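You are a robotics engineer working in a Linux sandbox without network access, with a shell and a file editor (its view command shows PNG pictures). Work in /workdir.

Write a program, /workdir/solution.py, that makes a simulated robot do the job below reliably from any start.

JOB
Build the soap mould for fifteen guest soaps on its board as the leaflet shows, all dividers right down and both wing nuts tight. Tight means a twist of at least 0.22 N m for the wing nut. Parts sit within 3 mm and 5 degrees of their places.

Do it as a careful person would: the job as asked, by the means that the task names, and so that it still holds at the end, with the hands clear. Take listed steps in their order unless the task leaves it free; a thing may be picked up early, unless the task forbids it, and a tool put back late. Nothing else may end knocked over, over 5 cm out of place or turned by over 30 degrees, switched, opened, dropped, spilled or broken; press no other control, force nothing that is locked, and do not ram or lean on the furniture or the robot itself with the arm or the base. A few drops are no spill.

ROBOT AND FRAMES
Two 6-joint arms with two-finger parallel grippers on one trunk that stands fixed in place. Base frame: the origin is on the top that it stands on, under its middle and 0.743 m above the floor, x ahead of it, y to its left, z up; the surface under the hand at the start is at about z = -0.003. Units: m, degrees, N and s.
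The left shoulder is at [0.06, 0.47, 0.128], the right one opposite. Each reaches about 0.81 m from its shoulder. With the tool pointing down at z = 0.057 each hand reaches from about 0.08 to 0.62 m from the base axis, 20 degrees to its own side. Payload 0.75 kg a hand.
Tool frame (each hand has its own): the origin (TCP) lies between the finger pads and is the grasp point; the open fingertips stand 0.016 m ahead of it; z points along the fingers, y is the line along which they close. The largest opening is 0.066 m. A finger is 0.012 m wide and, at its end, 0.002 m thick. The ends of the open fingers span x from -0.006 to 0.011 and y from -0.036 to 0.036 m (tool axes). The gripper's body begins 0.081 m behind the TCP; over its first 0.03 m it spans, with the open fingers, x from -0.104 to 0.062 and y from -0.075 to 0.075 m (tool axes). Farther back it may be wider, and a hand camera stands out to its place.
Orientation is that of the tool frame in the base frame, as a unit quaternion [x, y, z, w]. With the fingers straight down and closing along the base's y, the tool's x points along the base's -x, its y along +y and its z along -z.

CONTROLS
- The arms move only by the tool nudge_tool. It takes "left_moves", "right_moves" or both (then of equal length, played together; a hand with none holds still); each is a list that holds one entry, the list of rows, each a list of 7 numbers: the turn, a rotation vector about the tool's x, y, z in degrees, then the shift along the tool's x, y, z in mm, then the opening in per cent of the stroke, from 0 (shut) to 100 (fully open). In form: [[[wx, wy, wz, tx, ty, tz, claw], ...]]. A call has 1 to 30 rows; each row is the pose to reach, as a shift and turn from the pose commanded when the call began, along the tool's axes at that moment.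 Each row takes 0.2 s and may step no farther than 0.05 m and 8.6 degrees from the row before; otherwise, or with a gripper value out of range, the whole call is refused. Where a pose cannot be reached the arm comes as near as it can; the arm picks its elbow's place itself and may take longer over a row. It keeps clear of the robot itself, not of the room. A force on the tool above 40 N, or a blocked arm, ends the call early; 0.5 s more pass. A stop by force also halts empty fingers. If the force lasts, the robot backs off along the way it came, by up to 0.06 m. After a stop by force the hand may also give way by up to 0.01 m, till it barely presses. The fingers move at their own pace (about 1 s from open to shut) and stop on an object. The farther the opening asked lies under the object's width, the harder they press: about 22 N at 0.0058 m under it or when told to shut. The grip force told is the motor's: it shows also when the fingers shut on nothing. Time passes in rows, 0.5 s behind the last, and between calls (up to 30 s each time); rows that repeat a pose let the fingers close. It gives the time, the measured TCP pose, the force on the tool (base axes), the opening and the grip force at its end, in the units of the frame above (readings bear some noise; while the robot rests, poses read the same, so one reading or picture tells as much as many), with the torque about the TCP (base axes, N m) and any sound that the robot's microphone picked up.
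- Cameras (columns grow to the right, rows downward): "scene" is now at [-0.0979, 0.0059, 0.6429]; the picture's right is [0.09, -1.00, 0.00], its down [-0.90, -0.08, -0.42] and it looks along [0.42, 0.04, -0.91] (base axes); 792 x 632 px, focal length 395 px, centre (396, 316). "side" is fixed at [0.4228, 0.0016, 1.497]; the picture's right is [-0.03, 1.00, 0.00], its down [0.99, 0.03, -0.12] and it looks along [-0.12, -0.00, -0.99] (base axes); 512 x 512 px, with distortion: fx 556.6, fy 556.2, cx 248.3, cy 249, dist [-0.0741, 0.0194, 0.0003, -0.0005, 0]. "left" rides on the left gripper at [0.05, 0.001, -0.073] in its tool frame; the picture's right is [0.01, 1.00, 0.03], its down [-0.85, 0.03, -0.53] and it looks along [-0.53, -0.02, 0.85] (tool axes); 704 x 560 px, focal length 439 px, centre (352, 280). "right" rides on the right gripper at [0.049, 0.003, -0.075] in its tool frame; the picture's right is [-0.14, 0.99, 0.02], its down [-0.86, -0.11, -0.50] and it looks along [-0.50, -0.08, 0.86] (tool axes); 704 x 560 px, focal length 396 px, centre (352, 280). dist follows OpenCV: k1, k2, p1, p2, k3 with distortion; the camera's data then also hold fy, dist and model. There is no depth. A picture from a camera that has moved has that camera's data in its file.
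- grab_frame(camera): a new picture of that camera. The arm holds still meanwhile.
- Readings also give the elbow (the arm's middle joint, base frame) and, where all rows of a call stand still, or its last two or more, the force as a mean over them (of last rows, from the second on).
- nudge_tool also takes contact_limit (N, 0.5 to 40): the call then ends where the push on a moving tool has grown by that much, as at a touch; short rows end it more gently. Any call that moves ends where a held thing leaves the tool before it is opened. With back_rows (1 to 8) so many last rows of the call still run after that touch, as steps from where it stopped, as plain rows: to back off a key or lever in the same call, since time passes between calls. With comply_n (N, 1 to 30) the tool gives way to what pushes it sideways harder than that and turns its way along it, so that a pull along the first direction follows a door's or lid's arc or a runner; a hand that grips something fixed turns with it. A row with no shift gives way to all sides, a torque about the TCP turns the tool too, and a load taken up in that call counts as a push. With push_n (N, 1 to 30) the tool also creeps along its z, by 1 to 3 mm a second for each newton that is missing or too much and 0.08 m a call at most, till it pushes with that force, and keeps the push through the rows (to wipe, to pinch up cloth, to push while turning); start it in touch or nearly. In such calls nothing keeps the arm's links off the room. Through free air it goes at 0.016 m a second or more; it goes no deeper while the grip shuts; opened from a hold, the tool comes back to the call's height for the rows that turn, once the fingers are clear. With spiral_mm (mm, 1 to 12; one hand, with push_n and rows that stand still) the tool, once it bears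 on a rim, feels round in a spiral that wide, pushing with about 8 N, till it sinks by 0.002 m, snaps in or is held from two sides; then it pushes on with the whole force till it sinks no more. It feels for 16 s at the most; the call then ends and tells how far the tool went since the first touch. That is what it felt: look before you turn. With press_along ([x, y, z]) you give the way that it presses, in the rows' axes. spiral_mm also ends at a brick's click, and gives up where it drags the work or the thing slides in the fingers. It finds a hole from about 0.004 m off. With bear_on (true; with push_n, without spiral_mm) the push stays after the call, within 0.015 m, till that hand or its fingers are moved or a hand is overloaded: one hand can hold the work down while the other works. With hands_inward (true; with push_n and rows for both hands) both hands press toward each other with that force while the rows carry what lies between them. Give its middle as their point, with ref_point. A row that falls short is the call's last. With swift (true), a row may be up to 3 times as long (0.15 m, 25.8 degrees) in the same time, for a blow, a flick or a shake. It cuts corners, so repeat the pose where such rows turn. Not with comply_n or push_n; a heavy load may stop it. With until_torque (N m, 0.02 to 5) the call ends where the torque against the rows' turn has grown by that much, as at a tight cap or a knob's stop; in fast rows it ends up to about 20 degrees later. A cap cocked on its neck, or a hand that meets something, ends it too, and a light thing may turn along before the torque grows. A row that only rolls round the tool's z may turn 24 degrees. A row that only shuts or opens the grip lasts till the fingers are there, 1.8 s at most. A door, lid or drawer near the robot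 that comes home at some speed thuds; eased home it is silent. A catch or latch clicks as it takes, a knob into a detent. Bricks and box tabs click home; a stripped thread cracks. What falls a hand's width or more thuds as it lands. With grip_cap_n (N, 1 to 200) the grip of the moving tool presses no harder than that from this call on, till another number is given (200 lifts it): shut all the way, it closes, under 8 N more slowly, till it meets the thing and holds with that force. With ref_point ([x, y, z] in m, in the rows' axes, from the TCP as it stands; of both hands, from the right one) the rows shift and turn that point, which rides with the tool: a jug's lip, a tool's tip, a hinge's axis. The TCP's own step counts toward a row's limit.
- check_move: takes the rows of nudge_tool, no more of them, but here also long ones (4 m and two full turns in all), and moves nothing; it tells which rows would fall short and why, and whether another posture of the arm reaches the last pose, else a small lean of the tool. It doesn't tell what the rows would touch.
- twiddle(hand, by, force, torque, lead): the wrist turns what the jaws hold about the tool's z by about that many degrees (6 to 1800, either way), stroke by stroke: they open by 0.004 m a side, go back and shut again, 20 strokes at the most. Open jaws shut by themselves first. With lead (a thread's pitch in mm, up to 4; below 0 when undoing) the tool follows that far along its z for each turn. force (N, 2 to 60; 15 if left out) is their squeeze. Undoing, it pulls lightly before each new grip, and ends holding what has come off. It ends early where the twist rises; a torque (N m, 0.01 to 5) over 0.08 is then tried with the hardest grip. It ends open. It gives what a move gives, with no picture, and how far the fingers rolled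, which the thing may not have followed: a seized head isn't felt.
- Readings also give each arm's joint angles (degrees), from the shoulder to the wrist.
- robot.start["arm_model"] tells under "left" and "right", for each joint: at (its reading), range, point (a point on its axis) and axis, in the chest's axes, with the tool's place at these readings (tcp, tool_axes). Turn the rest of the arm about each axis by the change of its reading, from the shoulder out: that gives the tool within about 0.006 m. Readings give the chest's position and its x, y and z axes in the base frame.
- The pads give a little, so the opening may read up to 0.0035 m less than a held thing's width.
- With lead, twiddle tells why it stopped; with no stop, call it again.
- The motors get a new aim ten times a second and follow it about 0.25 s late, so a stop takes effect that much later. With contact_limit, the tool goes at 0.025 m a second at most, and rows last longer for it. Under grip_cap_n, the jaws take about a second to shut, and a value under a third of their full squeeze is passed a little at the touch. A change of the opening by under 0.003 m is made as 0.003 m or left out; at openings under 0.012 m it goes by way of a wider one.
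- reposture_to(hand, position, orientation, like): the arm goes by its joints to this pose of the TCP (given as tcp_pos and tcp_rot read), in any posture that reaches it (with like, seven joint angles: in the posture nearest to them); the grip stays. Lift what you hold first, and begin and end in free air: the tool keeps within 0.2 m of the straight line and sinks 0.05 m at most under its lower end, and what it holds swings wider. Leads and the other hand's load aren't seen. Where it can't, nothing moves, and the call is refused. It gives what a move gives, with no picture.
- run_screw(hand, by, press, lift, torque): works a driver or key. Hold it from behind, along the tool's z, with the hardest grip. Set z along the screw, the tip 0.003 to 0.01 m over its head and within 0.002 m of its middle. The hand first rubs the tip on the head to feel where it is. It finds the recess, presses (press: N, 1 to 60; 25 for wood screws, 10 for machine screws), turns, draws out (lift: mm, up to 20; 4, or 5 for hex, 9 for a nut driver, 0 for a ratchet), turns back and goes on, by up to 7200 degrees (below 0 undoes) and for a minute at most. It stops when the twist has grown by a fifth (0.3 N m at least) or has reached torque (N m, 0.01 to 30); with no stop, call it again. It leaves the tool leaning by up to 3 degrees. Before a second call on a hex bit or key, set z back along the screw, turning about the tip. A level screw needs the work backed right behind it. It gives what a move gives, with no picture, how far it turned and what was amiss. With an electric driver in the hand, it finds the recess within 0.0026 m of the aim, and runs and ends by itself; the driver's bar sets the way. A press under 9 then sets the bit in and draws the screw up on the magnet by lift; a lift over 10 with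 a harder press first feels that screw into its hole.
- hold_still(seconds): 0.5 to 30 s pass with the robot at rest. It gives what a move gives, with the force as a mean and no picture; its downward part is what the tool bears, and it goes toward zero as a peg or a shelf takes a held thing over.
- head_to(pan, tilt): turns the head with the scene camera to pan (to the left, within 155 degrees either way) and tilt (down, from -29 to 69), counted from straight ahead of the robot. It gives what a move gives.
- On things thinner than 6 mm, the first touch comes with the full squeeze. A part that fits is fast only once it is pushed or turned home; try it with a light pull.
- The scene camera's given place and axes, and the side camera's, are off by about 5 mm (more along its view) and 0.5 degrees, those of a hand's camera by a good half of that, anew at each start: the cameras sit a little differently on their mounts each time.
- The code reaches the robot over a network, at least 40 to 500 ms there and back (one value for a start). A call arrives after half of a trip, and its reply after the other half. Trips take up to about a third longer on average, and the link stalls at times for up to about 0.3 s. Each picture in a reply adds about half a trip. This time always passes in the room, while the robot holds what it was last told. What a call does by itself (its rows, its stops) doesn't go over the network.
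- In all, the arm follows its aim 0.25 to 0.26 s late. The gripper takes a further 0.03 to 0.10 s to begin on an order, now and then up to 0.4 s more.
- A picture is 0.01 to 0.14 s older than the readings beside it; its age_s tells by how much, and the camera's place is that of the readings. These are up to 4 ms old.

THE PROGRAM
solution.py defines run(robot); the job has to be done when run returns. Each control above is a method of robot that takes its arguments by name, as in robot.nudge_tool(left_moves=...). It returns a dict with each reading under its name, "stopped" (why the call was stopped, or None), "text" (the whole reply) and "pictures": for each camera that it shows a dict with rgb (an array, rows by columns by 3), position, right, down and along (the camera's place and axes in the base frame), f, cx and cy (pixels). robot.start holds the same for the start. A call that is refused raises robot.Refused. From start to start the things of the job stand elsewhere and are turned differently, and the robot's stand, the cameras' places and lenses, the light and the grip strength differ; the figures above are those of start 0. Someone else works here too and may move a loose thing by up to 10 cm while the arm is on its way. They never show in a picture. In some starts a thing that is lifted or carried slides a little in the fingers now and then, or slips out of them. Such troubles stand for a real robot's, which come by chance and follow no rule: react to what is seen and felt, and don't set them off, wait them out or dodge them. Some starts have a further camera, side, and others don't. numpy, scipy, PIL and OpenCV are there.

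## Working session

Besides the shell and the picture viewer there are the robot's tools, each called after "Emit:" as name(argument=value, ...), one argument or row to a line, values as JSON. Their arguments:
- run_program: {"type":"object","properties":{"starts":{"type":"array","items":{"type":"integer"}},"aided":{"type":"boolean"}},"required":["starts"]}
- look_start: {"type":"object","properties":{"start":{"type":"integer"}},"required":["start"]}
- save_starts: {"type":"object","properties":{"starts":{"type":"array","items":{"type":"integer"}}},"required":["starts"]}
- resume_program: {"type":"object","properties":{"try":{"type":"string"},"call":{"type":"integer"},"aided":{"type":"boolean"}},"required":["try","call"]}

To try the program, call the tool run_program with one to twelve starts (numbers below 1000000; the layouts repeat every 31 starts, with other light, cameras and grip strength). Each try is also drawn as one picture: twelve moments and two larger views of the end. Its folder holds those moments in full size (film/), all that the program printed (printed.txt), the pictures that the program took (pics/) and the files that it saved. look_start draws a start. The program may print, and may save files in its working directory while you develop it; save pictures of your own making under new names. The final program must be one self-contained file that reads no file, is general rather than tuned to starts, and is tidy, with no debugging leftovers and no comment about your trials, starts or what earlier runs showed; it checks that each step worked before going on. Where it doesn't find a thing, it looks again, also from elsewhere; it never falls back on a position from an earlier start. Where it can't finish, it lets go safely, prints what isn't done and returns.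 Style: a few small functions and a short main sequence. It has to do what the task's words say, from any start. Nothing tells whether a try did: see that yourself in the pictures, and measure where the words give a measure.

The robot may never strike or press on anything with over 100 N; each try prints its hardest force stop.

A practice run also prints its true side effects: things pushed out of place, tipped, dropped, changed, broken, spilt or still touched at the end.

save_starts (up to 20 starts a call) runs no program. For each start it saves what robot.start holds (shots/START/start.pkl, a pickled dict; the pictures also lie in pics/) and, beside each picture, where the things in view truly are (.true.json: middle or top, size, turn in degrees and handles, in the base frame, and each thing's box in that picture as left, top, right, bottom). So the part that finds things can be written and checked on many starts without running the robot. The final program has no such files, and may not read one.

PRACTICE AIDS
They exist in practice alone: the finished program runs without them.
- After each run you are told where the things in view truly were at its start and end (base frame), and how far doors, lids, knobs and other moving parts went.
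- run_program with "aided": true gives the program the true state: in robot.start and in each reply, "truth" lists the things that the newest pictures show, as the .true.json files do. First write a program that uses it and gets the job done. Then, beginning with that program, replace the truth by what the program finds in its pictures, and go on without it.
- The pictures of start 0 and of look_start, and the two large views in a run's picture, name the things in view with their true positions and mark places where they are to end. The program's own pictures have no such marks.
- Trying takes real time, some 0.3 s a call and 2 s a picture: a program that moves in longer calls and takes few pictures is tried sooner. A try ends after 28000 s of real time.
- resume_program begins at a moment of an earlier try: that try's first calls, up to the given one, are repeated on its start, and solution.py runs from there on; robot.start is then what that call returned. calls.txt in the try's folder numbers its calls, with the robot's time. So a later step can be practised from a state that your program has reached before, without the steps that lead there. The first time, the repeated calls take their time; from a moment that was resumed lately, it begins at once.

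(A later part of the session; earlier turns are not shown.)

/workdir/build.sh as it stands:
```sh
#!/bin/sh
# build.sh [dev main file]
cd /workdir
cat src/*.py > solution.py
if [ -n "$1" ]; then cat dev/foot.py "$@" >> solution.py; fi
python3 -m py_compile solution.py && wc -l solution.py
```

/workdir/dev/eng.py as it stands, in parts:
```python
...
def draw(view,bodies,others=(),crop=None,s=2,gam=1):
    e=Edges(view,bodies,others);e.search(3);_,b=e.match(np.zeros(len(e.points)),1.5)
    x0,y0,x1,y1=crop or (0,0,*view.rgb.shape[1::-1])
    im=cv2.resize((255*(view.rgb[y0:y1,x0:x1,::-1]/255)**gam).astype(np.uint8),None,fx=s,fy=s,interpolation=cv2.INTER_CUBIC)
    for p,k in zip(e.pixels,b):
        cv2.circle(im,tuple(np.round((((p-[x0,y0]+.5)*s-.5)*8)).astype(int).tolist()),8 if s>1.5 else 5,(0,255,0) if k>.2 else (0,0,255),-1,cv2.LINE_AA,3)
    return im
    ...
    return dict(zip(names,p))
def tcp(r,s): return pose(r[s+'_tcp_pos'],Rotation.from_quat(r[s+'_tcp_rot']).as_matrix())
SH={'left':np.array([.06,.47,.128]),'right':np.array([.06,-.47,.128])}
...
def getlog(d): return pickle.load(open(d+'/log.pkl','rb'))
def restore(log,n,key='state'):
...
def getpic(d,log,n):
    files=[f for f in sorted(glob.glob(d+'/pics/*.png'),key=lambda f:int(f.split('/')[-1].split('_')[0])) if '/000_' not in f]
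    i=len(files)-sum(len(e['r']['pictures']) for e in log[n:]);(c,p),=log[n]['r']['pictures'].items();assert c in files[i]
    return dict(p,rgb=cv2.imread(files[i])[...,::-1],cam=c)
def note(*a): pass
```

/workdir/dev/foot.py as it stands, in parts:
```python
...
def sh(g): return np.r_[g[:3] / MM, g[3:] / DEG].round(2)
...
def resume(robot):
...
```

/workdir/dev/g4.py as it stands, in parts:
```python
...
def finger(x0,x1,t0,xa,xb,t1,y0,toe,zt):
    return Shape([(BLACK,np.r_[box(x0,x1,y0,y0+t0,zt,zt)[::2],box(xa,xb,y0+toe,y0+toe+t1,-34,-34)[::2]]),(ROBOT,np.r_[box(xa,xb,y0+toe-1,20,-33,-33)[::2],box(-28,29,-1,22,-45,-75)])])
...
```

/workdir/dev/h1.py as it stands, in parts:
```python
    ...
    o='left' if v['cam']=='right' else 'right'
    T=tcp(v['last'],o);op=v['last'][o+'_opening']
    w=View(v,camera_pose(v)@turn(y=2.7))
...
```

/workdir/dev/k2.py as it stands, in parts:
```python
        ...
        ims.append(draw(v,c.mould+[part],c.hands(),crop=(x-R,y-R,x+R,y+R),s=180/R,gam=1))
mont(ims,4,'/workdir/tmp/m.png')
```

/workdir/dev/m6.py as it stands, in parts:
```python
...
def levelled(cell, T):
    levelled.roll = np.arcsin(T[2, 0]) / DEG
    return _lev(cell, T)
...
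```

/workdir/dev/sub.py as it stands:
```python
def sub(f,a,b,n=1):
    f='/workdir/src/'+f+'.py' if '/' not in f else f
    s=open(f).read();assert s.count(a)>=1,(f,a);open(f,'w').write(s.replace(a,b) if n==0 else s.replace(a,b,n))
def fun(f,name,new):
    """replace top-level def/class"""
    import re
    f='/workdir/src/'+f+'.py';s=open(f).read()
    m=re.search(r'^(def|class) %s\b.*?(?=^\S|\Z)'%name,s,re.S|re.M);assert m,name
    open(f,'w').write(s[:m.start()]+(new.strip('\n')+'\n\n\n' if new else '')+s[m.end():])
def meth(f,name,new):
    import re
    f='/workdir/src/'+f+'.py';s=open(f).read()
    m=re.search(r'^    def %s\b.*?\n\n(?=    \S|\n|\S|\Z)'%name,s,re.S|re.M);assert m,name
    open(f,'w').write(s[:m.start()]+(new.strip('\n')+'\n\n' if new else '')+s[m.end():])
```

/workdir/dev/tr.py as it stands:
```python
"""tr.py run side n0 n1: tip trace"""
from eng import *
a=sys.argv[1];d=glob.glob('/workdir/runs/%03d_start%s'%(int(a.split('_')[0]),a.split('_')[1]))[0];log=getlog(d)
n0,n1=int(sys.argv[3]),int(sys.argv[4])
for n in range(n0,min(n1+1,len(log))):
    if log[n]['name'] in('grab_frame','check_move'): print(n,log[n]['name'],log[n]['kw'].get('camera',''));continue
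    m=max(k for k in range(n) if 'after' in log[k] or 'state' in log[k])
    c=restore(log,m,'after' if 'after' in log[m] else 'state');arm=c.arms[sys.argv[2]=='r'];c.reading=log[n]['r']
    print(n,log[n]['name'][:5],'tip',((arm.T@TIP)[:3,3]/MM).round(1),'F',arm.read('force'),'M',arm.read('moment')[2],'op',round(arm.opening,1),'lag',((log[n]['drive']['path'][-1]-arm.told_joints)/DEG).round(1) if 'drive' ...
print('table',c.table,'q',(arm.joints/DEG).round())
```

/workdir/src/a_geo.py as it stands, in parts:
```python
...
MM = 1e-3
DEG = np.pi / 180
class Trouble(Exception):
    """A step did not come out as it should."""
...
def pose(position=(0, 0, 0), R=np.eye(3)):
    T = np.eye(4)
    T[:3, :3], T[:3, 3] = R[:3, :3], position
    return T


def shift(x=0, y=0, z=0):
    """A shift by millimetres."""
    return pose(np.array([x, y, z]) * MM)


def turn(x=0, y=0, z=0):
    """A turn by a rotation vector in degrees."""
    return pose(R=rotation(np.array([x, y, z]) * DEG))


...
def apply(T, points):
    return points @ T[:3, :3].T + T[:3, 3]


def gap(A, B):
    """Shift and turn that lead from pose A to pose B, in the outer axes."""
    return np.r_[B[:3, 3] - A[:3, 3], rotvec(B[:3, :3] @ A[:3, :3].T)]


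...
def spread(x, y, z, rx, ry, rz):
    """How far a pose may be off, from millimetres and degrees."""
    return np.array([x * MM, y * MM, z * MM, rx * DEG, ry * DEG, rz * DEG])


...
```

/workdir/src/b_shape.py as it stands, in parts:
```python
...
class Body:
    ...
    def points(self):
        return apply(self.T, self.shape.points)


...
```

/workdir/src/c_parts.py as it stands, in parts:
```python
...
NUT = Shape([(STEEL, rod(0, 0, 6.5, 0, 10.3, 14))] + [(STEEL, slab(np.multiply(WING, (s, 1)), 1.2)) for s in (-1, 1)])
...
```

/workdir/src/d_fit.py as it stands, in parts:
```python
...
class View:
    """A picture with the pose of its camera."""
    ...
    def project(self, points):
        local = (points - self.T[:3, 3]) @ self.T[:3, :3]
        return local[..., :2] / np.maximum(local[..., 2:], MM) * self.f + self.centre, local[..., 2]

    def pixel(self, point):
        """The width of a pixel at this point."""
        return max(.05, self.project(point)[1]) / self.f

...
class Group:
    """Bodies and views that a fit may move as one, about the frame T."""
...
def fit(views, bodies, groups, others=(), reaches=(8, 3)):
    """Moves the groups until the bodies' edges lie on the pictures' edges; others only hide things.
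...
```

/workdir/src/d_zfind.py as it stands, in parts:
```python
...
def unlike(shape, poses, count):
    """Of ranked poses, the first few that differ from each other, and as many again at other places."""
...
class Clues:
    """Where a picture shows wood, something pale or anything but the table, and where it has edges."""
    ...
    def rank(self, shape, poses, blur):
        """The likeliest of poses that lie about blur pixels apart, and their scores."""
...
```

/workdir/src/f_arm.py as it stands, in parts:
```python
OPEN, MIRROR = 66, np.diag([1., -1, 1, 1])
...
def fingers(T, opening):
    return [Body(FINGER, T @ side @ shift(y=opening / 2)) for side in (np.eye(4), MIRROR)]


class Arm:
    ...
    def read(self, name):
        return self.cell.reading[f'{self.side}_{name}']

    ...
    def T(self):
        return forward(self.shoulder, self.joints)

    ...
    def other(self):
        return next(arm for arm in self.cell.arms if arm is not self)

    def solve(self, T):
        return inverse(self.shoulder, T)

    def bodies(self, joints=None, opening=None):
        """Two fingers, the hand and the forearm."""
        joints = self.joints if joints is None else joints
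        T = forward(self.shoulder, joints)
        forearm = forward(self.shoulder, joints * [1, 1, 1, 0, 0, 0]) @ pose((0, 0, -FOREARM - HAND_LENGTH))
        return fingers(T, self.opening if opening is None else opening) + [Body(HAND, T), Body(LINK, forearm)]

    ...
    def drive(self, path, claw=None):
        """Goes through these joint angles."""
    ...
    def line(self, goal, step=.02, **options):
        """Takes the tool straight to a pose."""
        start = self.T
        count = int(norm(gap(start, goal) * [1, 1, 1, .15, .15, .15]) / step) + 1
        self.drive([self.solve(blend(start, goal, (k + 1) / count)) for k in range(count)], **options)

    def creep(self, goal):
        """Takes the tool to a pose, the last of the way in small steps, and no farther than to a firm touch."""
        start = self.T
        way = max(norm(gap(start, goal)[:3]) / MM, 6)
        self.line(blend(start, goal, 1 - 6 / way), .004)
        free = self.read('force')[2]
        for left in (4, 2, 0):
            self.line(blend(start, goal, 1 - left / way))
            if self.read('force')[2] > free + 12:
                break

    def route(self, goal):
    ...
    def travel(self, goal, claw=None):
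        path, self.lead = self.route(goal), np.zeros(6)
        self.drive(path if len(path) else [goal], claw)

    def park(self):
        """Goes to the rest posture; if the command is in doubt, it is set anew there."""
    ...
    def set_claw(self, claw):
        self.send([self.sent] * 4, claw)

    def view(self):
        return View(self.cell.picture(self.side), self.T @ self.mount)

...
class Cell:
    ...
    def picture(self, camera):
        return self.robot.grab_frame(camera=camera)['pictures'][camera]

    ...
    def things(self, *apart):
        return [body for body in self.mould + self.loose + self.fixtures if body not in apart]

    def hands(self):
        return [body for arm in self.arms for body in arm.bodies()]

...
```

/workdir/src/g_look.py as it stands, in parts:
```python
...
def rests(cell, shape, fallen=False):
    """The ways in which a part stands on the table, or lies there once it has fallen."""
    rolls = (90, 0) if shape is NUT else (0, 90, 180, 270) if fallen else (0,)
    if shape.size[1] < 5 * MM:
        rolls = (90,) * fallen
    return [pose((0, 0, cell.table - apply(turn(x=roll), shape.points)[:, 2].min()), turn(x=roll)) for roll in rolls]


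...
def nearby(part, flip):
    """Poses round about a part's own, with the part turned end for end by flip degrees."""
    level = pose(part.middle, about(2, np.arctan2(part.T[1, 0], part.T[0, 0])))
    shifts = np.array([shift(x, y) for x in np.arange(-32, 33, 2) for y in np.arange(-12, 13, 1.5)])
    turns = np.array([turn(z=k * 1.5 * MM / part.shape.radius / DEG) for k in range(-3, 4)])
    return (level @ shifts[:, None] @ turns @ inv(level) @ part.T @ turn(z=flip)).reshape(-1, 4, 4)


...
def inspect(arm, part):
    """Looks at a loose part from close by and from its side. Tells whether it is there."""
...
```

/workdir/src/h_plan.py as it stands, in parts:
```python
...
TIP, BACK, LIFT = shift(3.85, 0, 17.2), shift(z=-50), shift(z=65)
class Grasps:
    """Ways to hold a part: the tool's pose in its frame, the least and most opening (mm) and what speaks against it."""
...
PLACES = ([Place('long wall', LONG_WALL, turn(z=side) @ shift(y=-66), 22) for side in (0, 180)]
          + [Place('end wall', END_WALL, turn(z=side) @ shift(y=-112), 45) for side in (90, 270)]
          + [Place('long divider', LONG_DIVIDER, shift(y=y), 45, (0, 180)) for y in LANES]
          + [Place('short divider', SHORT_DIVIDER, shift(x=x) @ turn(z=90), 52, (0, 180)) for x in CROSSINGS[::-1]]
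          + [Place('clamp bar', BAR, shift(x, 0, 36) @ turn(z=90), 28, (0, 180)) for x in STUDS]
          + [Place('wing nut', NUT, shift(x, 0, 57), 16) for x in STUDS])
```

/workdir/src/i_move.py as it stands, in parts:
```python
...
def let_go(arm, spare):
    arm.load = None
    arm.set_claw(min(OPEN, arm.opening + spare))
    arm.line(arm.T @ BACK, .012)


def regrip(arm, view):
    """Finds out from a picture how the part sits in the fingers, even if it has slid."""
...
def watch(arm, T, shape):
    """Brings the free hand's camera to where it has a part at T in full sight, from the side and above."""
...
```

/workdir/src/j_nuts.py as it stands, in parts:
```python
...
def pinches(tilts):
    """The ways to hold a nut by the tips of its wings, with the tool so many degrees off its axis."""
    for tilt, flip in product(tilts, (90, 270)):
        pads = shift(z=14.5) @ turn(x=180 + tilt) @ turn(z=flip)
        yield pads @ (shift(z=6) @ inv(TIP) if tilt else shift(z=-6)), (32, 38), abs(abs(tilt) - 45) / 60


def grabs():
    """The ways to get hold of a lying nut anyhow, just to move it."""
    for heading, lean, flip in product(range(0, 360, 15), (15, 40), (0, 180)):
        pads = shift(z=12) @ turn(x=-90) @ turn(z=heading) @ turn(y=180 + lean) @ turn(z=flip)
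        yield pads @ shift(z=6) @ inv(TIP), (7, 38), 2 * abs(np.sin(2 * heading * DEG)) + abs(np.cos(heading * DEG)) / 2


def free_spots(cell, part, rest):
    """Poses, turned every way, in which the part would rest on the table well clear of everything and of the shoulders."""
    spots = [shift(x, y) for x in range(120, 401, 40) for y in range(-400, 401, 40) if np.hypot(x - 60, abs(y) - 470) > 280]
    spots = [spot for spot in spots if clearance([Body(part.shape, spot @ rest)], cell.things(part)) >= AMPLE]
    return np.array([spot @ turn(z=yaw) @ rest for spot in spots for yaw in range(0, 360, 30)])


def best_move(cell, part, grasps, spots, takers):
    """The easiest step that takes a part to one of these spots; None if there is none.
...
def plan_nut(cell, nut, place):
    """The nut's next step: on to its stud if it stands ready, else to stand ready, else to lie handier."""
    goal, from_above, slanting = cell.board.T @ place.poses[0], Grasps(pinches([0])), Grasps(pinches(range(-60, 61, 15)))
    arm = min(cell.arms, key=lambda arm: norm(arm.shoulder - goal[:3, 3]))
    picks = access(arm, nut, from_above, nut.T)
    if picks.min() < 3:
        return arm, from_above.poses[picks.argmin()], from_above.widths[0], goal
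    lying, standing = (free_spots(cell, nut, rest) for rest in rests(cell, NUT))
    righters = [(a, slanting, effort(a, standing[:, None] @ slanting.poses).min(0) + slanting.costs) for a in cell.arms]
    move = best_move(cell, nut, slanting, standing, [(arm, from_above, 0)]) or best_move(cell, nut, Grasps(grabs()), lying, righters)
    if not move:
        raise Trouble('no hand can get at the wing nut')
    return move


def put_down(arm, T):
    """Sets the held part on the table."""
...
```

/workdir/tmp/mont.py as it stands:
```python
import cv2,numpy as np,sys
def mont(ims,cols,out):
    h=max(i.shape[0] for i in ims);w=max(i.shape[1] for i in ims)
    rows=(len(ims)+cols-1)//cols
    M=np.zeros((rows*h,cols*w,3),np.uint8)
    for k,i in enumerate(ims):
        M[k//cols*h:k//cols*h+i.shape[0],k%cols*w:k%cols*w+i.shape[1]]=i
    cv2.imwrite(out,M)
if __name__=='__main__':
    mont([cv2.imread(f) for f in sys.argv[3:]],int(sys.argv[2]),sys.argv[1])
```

Emit:
run_program(
  starts=[7,11,18,23],
)

```text
start 7: the program ran to its end; ended at 162 s after 47 calls; force stops 0; side effects: none; picture: runs/020_start7/film.png
truly, at the start (base frame, m): long wall middle [0.461, 0.114, 0.014], turned 83.0 degrees; end wall middle [0.534, 0.208, 0.014], turned -86.0 degrees; long wall middle [0.272, 0.335, 0.014], turned 0.0 degrees; end wall middle [0.439, -0.144, 0.014], turned -2.0 degrees; long divider middle [0.324, -0.183, 0.021], turned -5.0 degrees; long divider middle [0.321, -0.219, 0.021], turned -5.0 degrees; short divider middle [0.319, -0.255, 0.021], turned -5.0 degrees; short divider middle [0.316, -0.291, 0.021], turned -5.0 degrees; short divider middle [0.313, -0.327, 0.021], turned -5.0 degrees; short divider middle [0.31, -0.363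, 0.021], turned -5.0 degrees; clamp bar middle [0.465, 0.372, 0.002], turned -96.0 degrees; clamp bar middle [0.42, 0.495, 0.002], turned 83.0 degrees; wing nut middle [0.313, 0.246, -0.002], turned 117.0 degrees; wing nut middle [0.294, 0.389, -0.002], turned -117.0 degrees; cornflower jar middle [0.61, -0.411, 0.048], turned -65.0 degrees; leaflet middle [0.654, 0.051, 0.124], turned -95.0 degrees
truly, at the end (base frame, m): long wall middle [0.461, 0.114, 0.014], turned 83.0 degrees; end wall middle [0.534, 0.208, 0.014], turned -86.0 degrees; long wall middle [0.272, 0.335, 0.014], turned 0.0 degrees; end wall middle [0.439, -0.144, 0.014], turned -2.0 degrees; long divider middle [0.324, -0.183, 0.021], turned -5.0 degrees; long divider middle [0.321, -0.219, 0.021], turned -5.0 degrees; short divider middle [0.319, -0.255, 0.021], turned -5.0 degrees; short divider middle [0.316, -0.291, 0.021], turned -5.0 degrees; short divider middle [0.313, -0.327, 0.021], turned -5.0 degrees; short divider middle [0.31, -0.363, 0.021], turned -5.0 degrees; clamp bar middle [0.465, 0.372, 0.002], turned -96.0 degrees; clamp bar middle [0.42, 0.495, 0.002], turned 83.0 degrees; wing nut middle [0.313, 0.246, -0.002], turned 117.0 degrees; wing nut middle [0.322, 0.375, -0.002], turned -110.0 degrees; cornflower jar middle [0.61, -0.411, 0.048], turned -65.0 degrees; soap flake jar middle [0.645, -0.527, 0.048], turned -65.0 degrees
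IndexError: list index out of range

start 11: the program ran to its end; ended at 408 s after 173 calls; force stops 0; side effects: none; picture: runs/020_start11/film.png
truly, at the start (base frame, m): long wall middle [0.397, 0.214, 0.014], turned -5.0 degrees; end wall middle [0.47, -0.168, 0.014], turned 99.0 degrees; long wall middle [0.315, 0.278, 0.014], turned -7.0 degrees; end wall middle [0.491, 0.053, 0.014], turned 81.0 degrees; long divider middle [0.33, -0.229, 0.022], turned -6.0 degrees; long divider middle [0.327, -0.265, 0.022], turned -6.0 degrees; short divider middle [0.323, -0.301, 0.022], turned -6.0 degrees; short divider middle [0.319, -0.336, 0.022], turned -6.0 degrees; short divider middle [0.315, -0.372, 0.022], turned -6.0 degrees; short divider middle [0.311, -0.408, 0.022], turned -6.0 degrees; clamp bar middle [0.543, 0.325, 0.002], turned -101.0 degrees; clamp bar middle [0.46, 0.461, 0.002], turned -169.0 degrees; wing nut middle [0.285, 0.392, -0.002], turned 130.0 degrees; wing nut middle [0.336, 0.452, -0.002], turned 141.0 degrees; leaflet middle [0.669, -0.029, 0.124], turned -99.0 degrees
truly, at the end (base frame, m): long wall middle [0.397, 0.214, 0.014], turned -5.0 degrees; end wall middle [0.47, -0.168, 0.014], turned 99.0 degrees; long wall middle [0.315, 0.278, 0.014], turned -7.0 degrees; end wall middle [0.491, 0.053, 0.014], turned 81.0 degrees; long divider middle [0.33, -0.229, 0.022], turned -6.0 degrees; long divider middle [0.327, -0.265, 0.022], turned -6.0 degrees; short divider middle [0.323, -0.301, 0.022], turned -6.0 degrees; short divider middle [0.319, -0.336, 0.022], turned -6.0 degrees; short divider middle [0.315, -0.372, 0.022], turned -6.0 degrees; short divider middle [0.311, -0.408, 0.022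], turned -6.0 degrees; clamp bar middle [0.543, 0.325, 0.002], turned -101.0 degrees; clamp bar middle [0.46, 0.461, 0.002], turned -169.0 degrees; wing nut middle [0.271, 0.362, -0.002], turned 96.0 degrees; wing nut middle [0.338, 0.45, -0.002], turned 142.0 degrees; cornflower jar middle [0.6, -0.453, 0.048], turned -124.0 degrees; soap flake jar middle [0.651, -0.569, 0.048], turned -96.0 degrees
IndexError: list index out of range

start 18: the program ran to its end; ended at 564 s after 290 calls; force stops 0; side effects: none; picture: runs/020_start18/film.png
truly, at the start (base frame, m): long wall middle [0.183, -0.031, 0.015], turned -92.0 degrees; end wall middle [0.524, 0.189, 0.015], turned 81.0 degrees; long wall middle [0.12, 0.176, 0.015], turned -6.0 degrees; end wall middle [0.061, -0.179, 0.015], turned -169.0 degrees; long divider middle [0.293, -0.278, 0.022], turned -4.0 degrees; long divider middle [0.291, -0.314, 0.022], turned -4.0 degrees; short divider middle [0.288, -0.35, 0.022], turned -4.0 degrees; short divider middle [0.286, -0.386, 0.022], turned -4.0 degrees; short divider middle [0.283, -0.422, 0.022], turned -4.0 degrees; short divider middle [0.281, -0.458, 0.022], turned -4.0 degrees; clamp bar middle [0.399, 0.186, 0.003], turned -40.0 degrees; clamp bar middle [0.521, 0.402, 0.003], turned -69.0 degrees; wing nut middle [0.225, 0.23, -0.001], turned 100.0 degrees; wing nut middle [0.347, 0.299, -0.001], turned -73.0 degrees; cornflower jar middle [0.634, -0.447, 0.049], turned -36.0 degrees; leaflet middle [0.587, -0.129, 0.125], turned -101.0 degrees
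truly, at the end (base frame, m): long wall middle [0.183, -0.031, 0.015], turned -92.0 degrees; end wall middle [0.524, 0.189, 0.015], turned 81.0 degrees; long wall middle [0.12, 0.176, 0.015], turned -6.0 degrees; end wall middle [0.061, -0.179, 0.015], turned -169.0 degrees; long divider middle [0.293, -0.278, 0.022], turned -4.0 degrees; long divider middle [0.291, -0.314, 0.022], turned -4.0 degrees; short divider middle [0.288, -0.35, 0.022], turned -4.0 degrees; short divider middle [0.286, -0.386, 0.022], turned -4.0 degrees; short divider middle [0.283, -0.422, 0.022], turned -4.0 degrees; short divider middle [0.281, -0.458, 0.022], turned -4.0 degrees; clamp bar middle [0.399, 0.186, 0.003], turned -40.0 degrees; clamp bar middle [0.521, 0.402, 0.003], turned -69.0 degrees; wing nut middle [0.225, 0.23, -0.001], turned 100.0 degrees; wing nut middle [0.373, 0.314, -0.002], turned -113.0 degrees; cornflower jar middle [0.634, -0.447, 0.049], turned -36.0 degrees; soap flake jar middle [0.631, -0.615, 0.049], turned -165.0 degrees

start 23: the program ran to its end; ended at 733 s after 276 calls; force stops 1, the hardest at 45 N; side effects: none; picture: runs/020_start23/film.png
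truly, at the start (base frame, m): long wall middle [0.392, 0.145, 0.013], turned -17.0 degrees; end wall middle [0.123, 0.079, 0.013], turned -90.0 degrees; long wall middle [0.373, 0.227, 0.013], turned -6.0 degrees; end wall middle [0.441, -0.214, 0.013], turned -76.0 degrees; long divider middle [0.275, -0.283, 0.021], turned -8.0 degrees; long divider middle [0.276, -0.318, 0.021], turned -8.0 degrees; short divider middle [0.265, -0.354, 0.021], turned -8.0 degrees; short divider middle [0.259, -0.39, 0.021], turned -8.0 degrees; short divider middle [0.254, -0.425, 0.021], turned -8.0 degrees; short divider middle [0.249, -0.461, 0.021], turned -8.0 degrees; clamp bar middle [0.483, 0.352, 0.001], turned 178.0 degrees; clamp bar middle [0.114, 0.328, 0.001], turned -82.0 degrees; wing nut middle [0.222, 0.171, -0.003], turned -129.0 degrees; wing nut middle [0.283, 0.337, -0.003], turned 115.0 degrees; leaflet middle [0.626, -0.1, 0.123], turned -96.0 degrees
truly, at the end (base frame, m): long wall middle [0.397, 0.146, 0.013], turned -19.0 degrees; end wall middle [0.123, 0.079, 0.013], turned -90.0 degrees; long wall middle [0.374, 0.228, 0.013], turned -7.0 degrees; end wall middle [0.441, -0.214, 0.013], turned -76.0 degrees; long divider middle [0.275, -0.283, 0.021], turned -8.0 degrees; long divider middle [0.276, -0.318, 0.021], turned -8.0 degrees; short divider middle [0.265, -0.354, 0.021], turned -8.0 degrees; short divider middle [0.259, -0.39, 0.021], turned -8.0 degrees; short divider middle [0.254, -0.425, 0.021], turned -8.0 degrees; short divider middle [0.249, -0.461, 0.021], turned -8.0 degrees; clamp bar middle [0.483, 0.352, 0.001], turned 178.0 degrees; clamp bar middle [0.114, 0.328, 0.001], turned -82.0 degrees; wing nut middle [0.244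, 0.165, -0.003], turned -159.0 degrees; wing nut middle [0.283, 0.337, -0.003], turned 115.0 degrees; cornflower jar middle [0.545, -0.552, 0.047], turned -135.0 degrees; soap flake jar middle [0.588, -0.647, 0.047], turned -92.0 degrees
```

```bash
cd /workdir && grep -hv -e STOPPED -e READY runs/020_*/notes.txt | cut -c1-130
```

```text
31: best_fit [.39 .32 .33 .39 .33 .35 .29 .29 .23 .42 .54 .57 .30 .29 .27 .36 .43 .45 .45 .24 .27]
39: ok 38 lean 45 dz 2 roll 0 tip [3.2 17.8] F 26 op .00 .00
59: ok 58 lean 30 dz 0 roll 14 tip [-3.8 12.0] F 18 op 33.6 33.6
68: best_fit [.55 .55 .61 .38 .32 .33]
70: best_fit [.37 .42 .37 .30 .39 .22 .22 .30 .37 .73 .64 .61 .18 .22 .15 .70 .69 .64 .24 .29 .26]
78: ok 77 lean 15 dz -2 roll -3 tip [-4.6 11.0] F 20 op 34.3 34.3
87: best_fit [.52 .55 .47 .38 .38 .32]
87: lost
92: best_fit [.40 .44 .51 .46 .52 .46 .27 .26 .32 .75 .72 .37 .33 .24 .38 .43 .49 .58 .49 .35 .35]
100: ok 99 lean 30 dz 0 roll -3 tip [-5.5 11.8] F 12 op 34.6 34.6
121: ok 120 lean 30 dz 0 roll 15 tip [-2.9 12.5] F 23 op 33.6 33.6
142: ok 141 lean 15 dz -2 roll 15 tip [-4.1 12.0] F 27 op 33.6 33.6
155: best_fit [.36 .43 .35 .40 .39 .36 .26 .25 .26 .42 .33 .45 .32 .31 .34 .56 .39 .54 .44 .32 .22]
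163: ok 162 lean 45 dz 0 roll 17 tip [2.0 13.6] F 28 op .00 .00
173: best_fit [.28 .23 .28 .19 .22 .27]
173: lost
173: Traceback (most recent call last):
  File "solution.py", line 1368, in run
    try: globals().get('main', _run)(LOG)
         ~~~~~~~~~~~~~~~~~~~~~~~~~~~^^^^^
  File "solution.py", line 1396, in main
    nut = nuts[0]
          ~~~~^^^
IndexError: list index out of range

173: wall 333 cpu 55 clock 408.2
40: ok 39 lean 15 dz -2 roll -2 tip [-4.2 10.2] F 16 op 34.3 34.3
59: ok 58 lean 45 dz -2 roll -17 tip [-3.4 7.5] F 13 op 33.7 33.3
78: ok 77 lean 45 dz 0 roll -17 tip [-2.0 8.0] F 17 op 33.7 33.3
97: ok 96 lean 15 dz 0 roll -17 tip [-5.2 12.0] F 9 op 33.7 33.5
116: ok 115 lean 15 dz 2 roll -17 tip [-5.6 15.1] F 12 op 33.3 33.2
135: ok 134 lean 45 dz 2 roll -17 tip [-1.7 10.5] F 18 op 33.3 33.2
154: ok 153 lean 45 dz -2 roll -16 tip [-2.9 5.6] F 17 op 33.7 33.5
173: LOST 172 lean 30 dz 2 roll -14 tip [-3.1 12.2] F 17 op 32.5 .00
178: best_fit [.68 .62 .63 .46 .33 .34]
188: ok 187 lean 15 dz 0 roll 0 tip [-3.7 8.4] F 22 op 34.3 34.3
197: best_fit [.71 .68 .64 .29 .35 .26]
199: best_fit [.45 .42 .46 .47 .44 .52 .46 .46 .45 .37 .38 .47 .30 .32 .35 .33 .20 .18 .49 .45 .50]
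207: ok 206 lean -30 dz 2 roll 0 tip [-5.9 19.9] F -2 op 34.3 34.3
218: best_fit [.43 .41 .42 .45 .41 .51 .37 .38 .42 .41 .41 .42 .30 .33 .30 .39 .15 .47 .43 .46 .54]
226: ok 225 lean -30 dz -2 roll 1 tip [-5.7 14.8] F -1 op 34.5 34.5
245: ok 244 lean 15 dz 0 roll 1 tip [-3.3 10.8] F 20 op 34.3 34.3
254: best_fit [.73 .59 .65 .30 .25 .30]
256: best_fit [.41 .44 .49 .41 .40 .48 .38 .34 .46 .40 .39 .41 .30 .29 .32 .27 .13 .08 .46 .43 .49]
264: ok 263 lean -30 dz -2 roll 0 tip [-5.6 15.1] F -3 op 34.3 34.3
273: best_fit [.72 .71 .70 .30 .37 .28]
275: best_fit [.28 .35 .43 .49 .53 .43 .43 .26 .25 .19 .30 .43 .22 .32 .18 .22 .23 .27 .45 .42 .50]
283: ok 282 lean -30 dz 2 roll 1 tip [-7.3 19.4] F -3 op 33.8 33.8
290: wall 461 cpu 60 clock 564.3
39: ok 38 lean 30 dz 0 roll 1 tip [-2.0 9.6] F 17 op 34.3 34.3
60: ok 59 lean 30 dz 0 roll 18 tip [-2.3 9.7] F 18 op 33.5 33.5
80: ok 79 lean 45 dz 0 roll 16 tip [-3.1 7.0] F 10 op 33.5 33.5
99: ok 98 lean 15 dz 0 roll 16 tip [-4.4 10.3] F 11 op 33.7 33.7
118: LOST 117 lean 45 dz 2 roll 17 tip [-1.7 9.0] F 13 op 32.3 .00
134: ok 133 lean 45 dz 0 roll 16 tip [-2.0 7.3] F 19 op 33.3 33.3
153: ok 152 lean 30 dz -2 roll 15 tip [-3.5 8.5] F 16 op 33.5 33.5
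164: best_fit [.70 .63 .45 .41 .38 .51 .54 .37 .36 .31 .28 .36 .55 .52 .37 .40 .47 .39 .56 .45 .42]
172: ok 171 lean 45 dz 2 roll -2 tip [-1.2 8.9] F 16 op 34.3 34.3
184: best_fit [.66 .49 .59 .50 .55 .61 .41 .36 .46 .65 .53 .55 .37 .58 .51 .74 .49 .75 .57 .63 .56]
192: ok 191 lean 15 dz -2 roll 16 tip [-2.7 9.5] F 24 op 34.5 34.3
202: best_fit [.71 .65 .65 .44 .37 .32]
213: ok 212 lean 15 dz 2 roll -16 tip [-2.5 11.7] F 19 op 34.5 34.3
223: best_fit [.66 .63 .65 .40 .36 .28]
225: best_fit [.54 .46 .50 .30 .35 .40 .32 .33 .38 .70 .41 .53 .44 .52 .43 .72 .46 .46 .46 .40 .35]
233: ok 232 lean 45 dz -2 roll -2 tip [-1.0 5.8] F 21 op 34.3 34.3
242: best_fit [.73 .59 .57 .42 .37 .33]
244: best_fit [.69 .46 .48 .31 .35 .42 .54 .37 .27 .17 .32 .34 .48 .44 .41 .40 .28 .38 .54 .48 .55]
250: the left arm was stopped: stopped in row 1 (left hand): the force on the tool passed its limit at 45 N (the readings are from
257: best_fit [.66 .67 .59 .38 .39 .37]
259: best_fit [.46 .43 .42 .34 .30 .38 .48 .38 .35 .20 .33 .35 .45 .36 .41 .23 .26 .17 .56 .46 .55]
267: ok 266 lean 45 dz 0 roll -11 tip [-4.9 8.4] F 6 op 9.9 9.9
276: best_fit [.62 .60 .62 .37 .35 .25]
276: no access
276: wall 567 cpu 62 clock 731.8
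30: no access
42: LOST 41 lean 15 dz 0 roll 3 tip [-4.9 12.6] F 23 op 34.7 .00
47: best_fit [.33 .39 .27 .33 .37 .31]
47: lost
47: Traceback (most recent call last):
  File "solution.py", line 1368, in run
    try: globals().get('main', _run)(LOG)
         ~~~~~~~~~~~~~~~~~~~~~~~~~~~^^^^^
  File "solution.py", line 1396, in main
    nut = nuts[0]
          ~~~~^^^
IndexError: list index out of range

47: wall 140 cpu 33 clock 161.5
```

```bash
cd /workdir/dev && cat > n1.py <<'E'
"""n1 run n...: crops round the nut nearest to the view's aim"""
from eng import *
ims=[];R=int(os.environ.get('R',100));Z=int(os.environ.get('Z',260))
for a in sys.argv[1:]:
    if '_' in a: d=glob.glob('/workdir/runs/%03d_start%s'%(int(a.split('_')[0]),a.split('_')[1]))[0];log=getlog(d);continue
    n=int(a);p=getpic(d,log,n);c=restore(log,n,'after' if 'after' in log[n] else 'state')
    arm=next(x for x in c.arms if x.side==p['cam']);v=View(p,arm.T@arm.mount)
    nut=min([b for b in c.loose+c.mould if b.shape is NUT],key=lambda b:norm(v.project(b.middle)[0]-[352,200]))
    x,y=np.clip(v.project(nut.middle)[0].astype(int),R,[704-R,560-R])
    im=draw(v,[nut]+[b for b in c.mould if b is not nut],c.hands(),crop=(x-R,y-R,x+R,y+R),s=Z/2/R,gam=.9);cv2.putText(im,a,(5,20),0,.6,(0,255,255),2);ims.append(im)
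mont(ims,min(len(ims),1600//Z),'/workdir/tmp/m.png')
E
python3 n1.py 20_11 31 68 87 155 173 20_18 199 218 256 20_23 223 259 276 20_7 47
```

```text
(no output)
```

View /workdir/tmp/m.png

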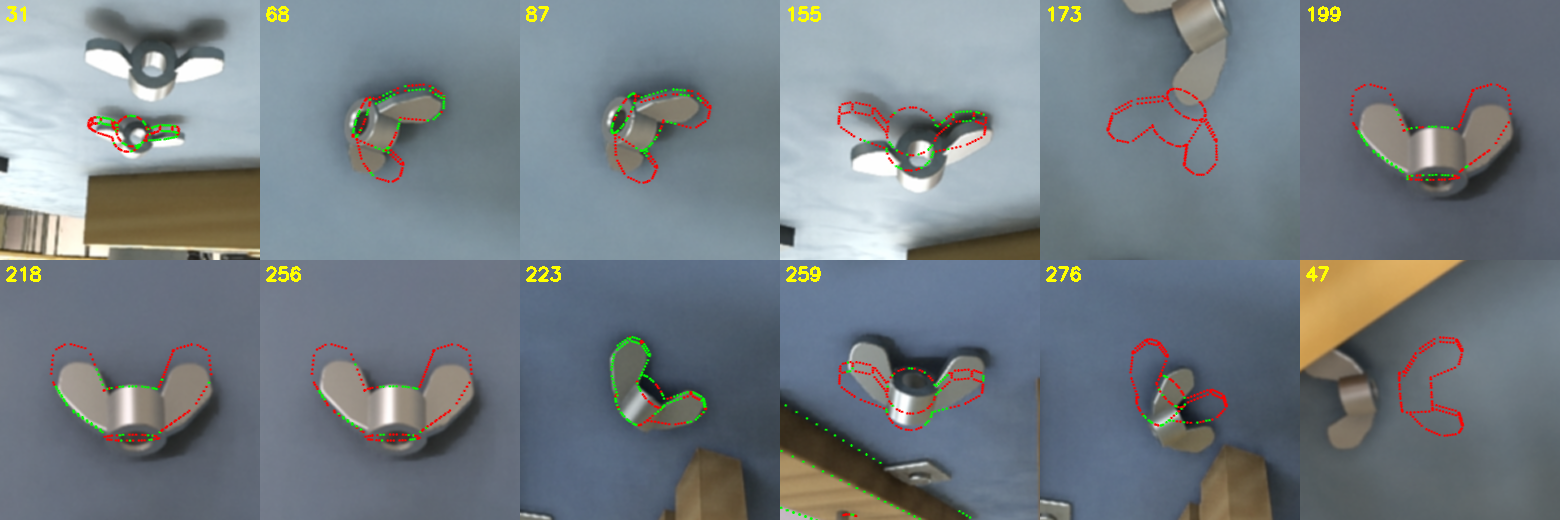

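```bash
cd /workdir/dev && python3 - <<'E'
from sub import *
fun('g_look','best_fit','''
def best_fit(arm, view, part, poses):
    """Fits a loose part to a close view, starting from each of these poses. Tells whether it is there."""
    freedom = spread(2, 2, 2, 3, 3, 4) if part.shape is NUT else spread(3, 3, 2, .3, .3, 1.5)
    reach, outcomes = max(4, round(3 * MM / view.pixel(part.middle))), [(0, None)]
    for trial in (Body(part.shape, T) for T in poses):
        share, count = fit([view], [trial], [Group([trial], pose(trial.middle), freedom)],
                           arm.cell.things(part) + arm.bodies()[:2], (reach, 4, 2))
        outcomes.append((share[0] * (count[0] > 15) - 2 * norm(trial.middle - part.middle), trial.T))
    share, T = max(outcomes, key=lambda outcome: outcome[0])
    if share < .75: note('best_fit', share)
    best_fit.dbg = share, T
    if share > .6:
        part.T = levelled(arm.cell, T) if part.shape is NUT else T
    return share > .6
''')
fun('g_look','relocate','''
def relocate(arm, view, part):
    """Finds a loose part again close to where it was, and which way round it is. Tells whether it is there."""
    clues = Clues(view, arm.bodies()[:2])
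    if part.shape is NUT:
        lying, standing = rests(arm.cell, NUT)
        guesses = [clues.guesses(NUT, rest, part.middle, .025)[0] for rest in (standing, lying, lying @ turn(z=16), lying @ turn(z=-16))]
        return best_fit(arm, view, part, [poses[k] for poses in guesses for k in unlike(NUT, poses, 5)])
    poses = [clues.rank(part.shape, nearby(part, flip), 1.5 * MM / view.pixel(part.middle))[0][0] for flip in (0, 180)]
    return best_fit(arm, view, part, [T @ turn(z=flip) for T in poses for flip in (0, 180)])
''')
E
cat > n2.py <<'E'
"""relocate nuts in logged views with open fingers"""
from eng import *
from multiprocessing import Pool
R=90;Z=130
def job(a):
    d,n=a;log=L[d];p=getpic(d,log,n);c=restore(log,n)
    arm=next(x for x in c.arms if x.side==p['cam']);v=View(p,arm.T@arm.mount)
    nut=min([b for b in c.loose if b.shape is NUT],key=lambda b:norm(b.middle-apply(arm.T,np.array([0,0,.08]))))
    t=time.time();relocate(arm,v,nut);t=time.time()-t;s,T=best_fit.dbg
    if T is not None: nut.T=T
    x,y=np.clip(v.project(nut.middle)[0].astype(int),R,[704-R,560-R])
    im=draw(v,[nut],c.hands(),crop=(x-R,y-R,x+R,y+R),s=Z/2/R,gam=.9);cv2.putText(im,'%s/%d %.2f'%(d.split('start')[1],n,s),(2,12),0,.4,(0,255,255),1)
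    return s,t,im
L={d:getlog(d) for a in sys.argv[1:] for d in sorted(glob.glob('/workdir/runs/%s*'%a))}
J=[(d,n) for d,log in L.items() for n,e in enumerate(log) if e['name']=='grab_frame' and e['kw']['camera']!='scene' and log[n-1]['r'].get(e['kw']['camera']+'_opening',0)>.06 and log[n-1]['r'][e['kw']['camera']+'_tcp_pos'][2]<.13]
O=Pool(2).map(job,J);O.sort(key=lambda o:o[0]);print(len(O),np.array([o[0] for o in O]),np.mean([o[1] for o in O]))
mont([o[2] for o in O[:24]],12,'/workdir/tmp/m.png')
E
python3 n2.py 020
```

```text
75 [0.37 0.37 0.52 0.53 0.53 0.54 0.63 0.64 0.64 0.7  0.71 0.72 0.72 0.72 0.72 0.73 0.74 0.74 0.74 0.76 0.76 0.77 0.77 0.77 0.78 0.78 0.78 0.79 0.79 0.8  0.8  0.81 0.81 0.82 0.82 0.82 0.82 0.82 0.83
 0.83 0.83 0.83 0.84 0.84 0.84 0.84 0.84 0.85 0.85 0.85 0.85 0.86 0.86 0.86 0.87 0.87 0.87 0.87 0.87 0.88 0.88 0.88 0.89 0.89 0.89 0.89 0.9  0.9  0.9  0.91 0.91 0.91 0.94 0.95 0.95] 5.434922971725464
```

View /workdir/tmp/m.png

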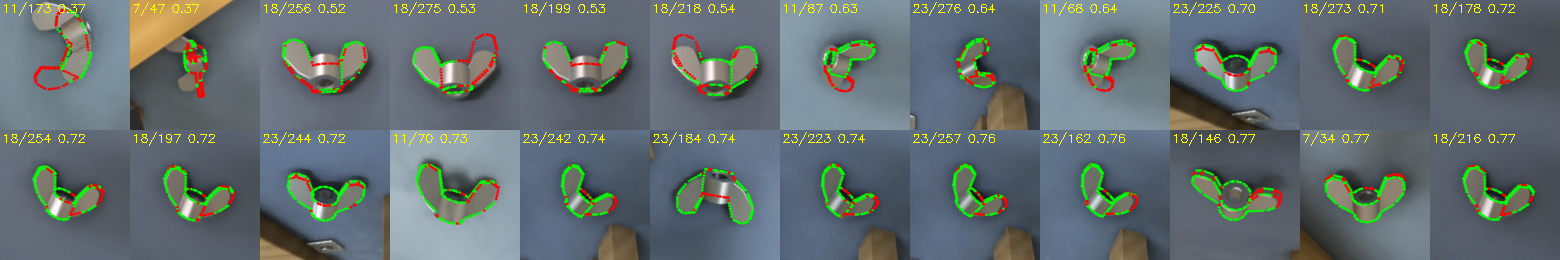

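```bash
cd /workdir/dev && python3 - <<'E'
from sub import *
sub('g_look',"rolls = (90, 0) if shape is NUT","rolls = (0, 90, 117) if shape is NUT")
sub('g_look',"""        lying, standing = rests(arm.cell, NUT)
        guesses = [clues.guesses(NUT, rest, part.middle, .025)[0] for rest in (standing, lying, lying @ turn(z=16), lying @ turn(z=-16))]
        return best_fit(arm, view, part, [poses[k] for poses in guesses for k in unlike(NUT, poses, 5)])
""","""        ways = rests(arm.cell, NUT)
        guesses = [clues.guesses(NUT, rest, part.middle, .025)[0] for rest in (*ways, ways[1] @ turn(z=16), ways[1] @ turn(z=-16))]
        return best_fit(arm, view, part, [poses[k] for poses in guesses for k in unlike(NUT, poses, 4)])
""")
sub('f_arm',"""            if self.read('force')[2] > free + 12:
                break
""","""            if self.read('force')[2] > min(free + 10, 20):
                self.drive([self.joints])
                break
""")
fun('i_move','take','''
def still_there(arm, part):
    """Takes a last look at a loose part from just above it."""
    if part.shape is NUT:
        return relocate(arm, arm.view(), part)
    return best_fit(arm, arm.view(), part, [shift(*step) @ part.T for step in 4 * np.r_[np.eye(4, 3), -np.eye(3)]])


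def take(arm, part, grasp, width):
    """Grips a part that lies there or that the other hand holds."""
    giver, expected = arm.other, part.middle
    arm.travel(arm.solve(part.T @ grasp @ BACK), OPEN)
    if giver.load is part:
        regrip(giver, arm.view())
    elif not still_there(arm, part):
        raise Trouble('the part is no longer where it was')
    under = part.points[:, 2].min() - min(finger.points[:, 2].min() for finger in fingers(part.T @ grasp, 0))
    tool = pose((0, 0, max(0, under - 1.5 * MM) * (giver.load is not part))) @ part.T @ grasp
    arm.line(tool @ shift(z=-28), claw=min(OPEN, width[1] + 14))
    arm.creep(tool)
    arm.set_claw(0)
    note('held', arm.opening, arm.read('grip_force'), 'look', (part.middle - expected) / MM, 'at', sh(gap(tool, arm.T))[:3])
    if not width[0] < arm.opening < width[1]:
        raise Trouble('the fingers did not close on the part')
    arm.load, arm.grip = part, inv(arm.T) @ part.T
    arm.grip[1, 3] -= apply(arm.grip, part.shape.middle)[1]
    if giver.load is part:
        let_go(giver, 16)
    else:
        arm.line(LIFT @ arm.T, .012)
''')
sub('j_nuts',"""        pads = shift(z=14.5) @ turn(x=180 + tilt) @ turn(z=flip)
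        yield pads @ (shift(z=6) @ inv(TIP) if tilt else shift(z=-6)), (32, 38), abs(abs(tilt) - 45) / 60""",
"""        pads = shift(z=14) @ turn(x=180 + tilt) @ turn(z=flip)
        yield pads @ (shift(z=6.5) @ inv(TIP) if tilt else shift(z=-6.5)), (32.8, 38), abs(abs(tilt) - 45) / 60""")
sub('j_nuts',"""    lying, standing = (free_spots(cell, nut, rest) for rest in rests(cell, NUT))
""","""    standing, lying = (free_spots(cell, nut, rest) for rest in rests(cell, NUT)[:2])
""")
sub('j_nuts',"""    move = best_move(cell, nut, slanting, standing, [(arm, from_above, 0)]) or best_move(cell, nut, Grasps(grabs()), lying, righters)
""","""    move = (best_move(cell, nut, slanting, standing, [(arm, from_above, 0)])
            or best_move(cell, nut, slanting, standing @ turn(x=15), [(arm, from_above, 0)])
            or best_move(cell, nut, Grasps(grabs()), lying, righters))
""")
E
cat > m5.py <<'E'
def main(robot):
    cell = resume(robot)
    place = PLACES[12]
    nut = [b for b in cell.loose if b.shape is NUT][1]
    for k in range(4):
        arm = min(cell.arms, key=lambda arm: norm(arm.shoulder - nut.middle))
        arm.other.park(); arm.offsets = arm.usual_offsets
        ok = inspect(arm, nut)
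        note('inspect', ok, nut.middle / MM, nut.T[:3, 2], [(t['centre'], t['yaw'], t['tilt']) for t in robot.truth if t['name'] == 'wing nut'])
        t = time.time(); arm, grasp, width, T = plan_nut(cell, nut, place)
        note('plan', time.time() - t, arm.side, grasp[:3, 2], width, T[:3, 3] / MM, T[:3, 2])
        arm.other.park()
        take(arm, nut, grasp, width)
        if T[2, 3] > .03: break
        put_down(arm, T)
    top = shift(z=16) @ T
    goals = np.array([arm.solve(shift(z=12) @ top @ turn(z=a) @ inv(arm.grip)) for a in range(360)])
    arm.travel(goals[abs(goals[:, 5] + 160 * DEG).argmin()])
    watch(arm.other, top, NUT); arm.view(); note('READY')
E
cd .. && ./build.sh dev/state.py dev/m5.py
```

```text
1416 solution.py
```

Emit:
resume_program(
  try="015_start0",
  call=763,
  aided=true,
)

```text
start 0: the program ran to its end; ended at 1977 s after 34 calls; force stops 0; side effects: none; picture: runs/021_start0/film.png
truly, at the start (base frame, m): long wall middle [0.265, 0.217, 0.019], turned -2.0 degrees; end wall middle [0.42, 0.001, 0.019], turned 78.0 degrees; long wall middle [0.339, 0.278, 0.019], turned 10.0 degrees; end wall middle [0.413, -0.164, 0.019], turned 31.0 degrees; long divider middle [0.316, -0.226, 0.027], turned 1.0 degrees; long divider middle [0.316, -0.262, 0.027], turned 1.0 degrees; short divider middle [0.317, -0.298, 0.027], turned 1.0 degrees; short divider middle [0.318, -0.334, 0.027], turned 1.0 degrees; short divider middle [0.318, -0.37, 0.027], turned 1.0 degrees; short divider middle [0.319, -0.406, 0.027], turned 1.0 degrees; clamp bar middle [0.364, 0.357, 0.007], turned 95.0 degrees; clamp bar middle [0.308, 0.469, 0.007], turned 76.0 degrees; wing nut middle [0.111, 0.342, 0.003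], turned -139.0 degrees; wing nut middle [0.186, 0.316, 0.003], turned 96.0 degrees; leaflet middle [0.618, 0.03, 0.129], turned -85.0 degrees; cornflower jar middle [0.603, -0.378, 0.053], turned -115.0 degrees
truly, at the end (base frame, m): long wall middle [0.353, 0.0, 0.035], turned -89.0 degrees; end wall middle [0.285, 0.111, 0.035], turned 1.0 degrees; long wall middle [0.22, -0.003, 0.035], turned 91.0 degrees; end wall middle [0.289, -0.113, 0.035], turned -179.0 degrees; long divider middle [0.307, 0.0, 0.039], turned 91.0 degrees; long divider middle [0.268, -0.001, 0.039], turned -89.0 degrees; short divider middle [0.286, 0.064, 0.039], turned 1.0 degrees; short divider middle [0.287, 0.021, 0.039], turned 1.0 degrees; short divider middle [0.288, -0.022, 0.039], turned 1.0 degrees; short divider middle [0.289, -0.065, 0.039], turned 1.0 degrees; clamp bar middle [0.289, -0.129, 0.059], turned 88.0 degrees; clamp bar middle [0.308, 0.469, 0.007], turned 76.0 degrees; wing nut middle [0.111, 0.342, 0.003], turned -139.0 degrees; wing nut middle [0.158, -0.199, 0.007], turned 30.0 degrees
<run_path>.Trouble: the right arm was stopped: out of reach
```

```bash
cd /workdir && cut -c1-250 runs/021_start0/notes.txt
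```

```text
768: inspect True [181.3 317.3 8.2] [.99 .10 .00] [[[.11 .34 .00] -139.0 90] [[.19 .32 .00] 96.0 90]]
770: plan 5.1 left [.00 -.87 -.50] [32.8 38.0] [160.0 -200.0 1.0] [.00 .00 1.0]
778: held 34.6 22.0 look [-1.6 -.87 -2.1] at [3.0 -.91 4.0]
793: inspect True [156.2 -198.1 13.7] [.00 .00 1.0] [[[.11 .34 .00] -139.0 90] [[.16 -.20 .01] 30.0 0]]
793: plan .01 right [.00 -.00 -1.0] [32.8 38.0] [287.8 -127.1 75.0] [.00 .00 1.0]
797: ^^^^^^^^^^^^^^^^^^^^^^^^^^^^^^^^^^^^^^^^^^^^^^^^^^^^^^^^^^^^^
  File "solution.py", line 1375, in drive
    _drive(self, path, *a, **k)
    ~~~~~~^^^^^^^^^^^^^^^^^^^^^
  File "solution.py", line 666, in drive
    self.send(commands[1:] + commands[-1:] * 2, claw)
    ~~~~~~~~~^^^^^^^^^^^^^^^^^^^^^^^^^^^^^^^^^^^^^^^^
  File "solution.py", line 649, in send
    raise Trouble(f'the {self.side} arm was stopped: {stopped or "out of reach"}')
<run_path>.Trouble: the right arm was stopped: out of reach

797: wall 92 cpu 20 clock 1977.0
```

```bash
cd /workdir/dev && python3 tr.py 21_0 r 794 797; python3 -c "
from eng import *
log=getlog('/workdir/runs/021_start0');print(log[797]['r']['text'][-420:]);print(np.round(log[797]['kw']['right_moves'][0],1)[[0,1,2,-1]])"; python3 n1.py 21_0 768 772 781 793 796
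```

```text
794 nudge tip [ 154.6 -195.4   56.6] F [-5.1, -11.8, 0.1] M 0.11 op 65.9 lag [ 0.2  0.1 -0.1 -0.2  0.   0.3]
795 grab_frame right
796 nudge tip [ 155.5 -203.1   49.1] F [0.0, -2.2, 3.2] M -0.06 op 51.8 lag 
797 nudge tip [ 157.6 -196.1   48.3] F [0.0, -1.2, 3.1] M -0.09 op 51.8 lag 
table 0.0010147038921855603 q [  70.   -4.  129.   -0.   55. -170.]
9, -4.2, 0.0, 128.9, 5.1, 56.1, -174.8]
right_elbow: [0.074, -0.4351, 0.432]
right hand out of reach, approached as far as the arm can: row 25 (row 25: joint 6 at its end (1 is at the shoulder); short by 0.001 m and 8.0 degrees)
right joints allow a turn about the tool's z of: [350.0, 0.0]
chest position: [0.0, 0.0001, 0.1279]
chest axes: [[1.0, 0.0, 0.0], [0.0, 1.0, 0.0], [0.0, 0.0, 1.0]]
head pan, tilt: [0.1, 64.1]
[[   0.    -0.    -7.4   -0.    -0.     0.    78.8]
 [   0.    -0.   -14.7   -0.    -0.     0.    78.8]
 [   0.    -0.   -22.1   -0.    -0.     0.1   78.8]
 [   0.1    0.1 -153.5   -0.2   -0.5    4.5   78.8]]Traceback (most recent call last):
  File "/workdir/dev/n1.py", line 6, in <module>
    n=int(a);p=getpic(d,log,n);c=restore(log,n,'after' if 'after' in log[n] else 'state')
               ~~~~~~^^^^^^^^^
  File "/workdir/dev/eng.py", line 88, in getpic
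    i=len(files)-sum(len(e['r']['pictures']) for e in log[n:]);(c,p),=log[n]['r']['pictures'].items();assert c in files[i]
                                                               ^^^^^^
ValueError: not enough values to unpack (expected 1, got 0)
```

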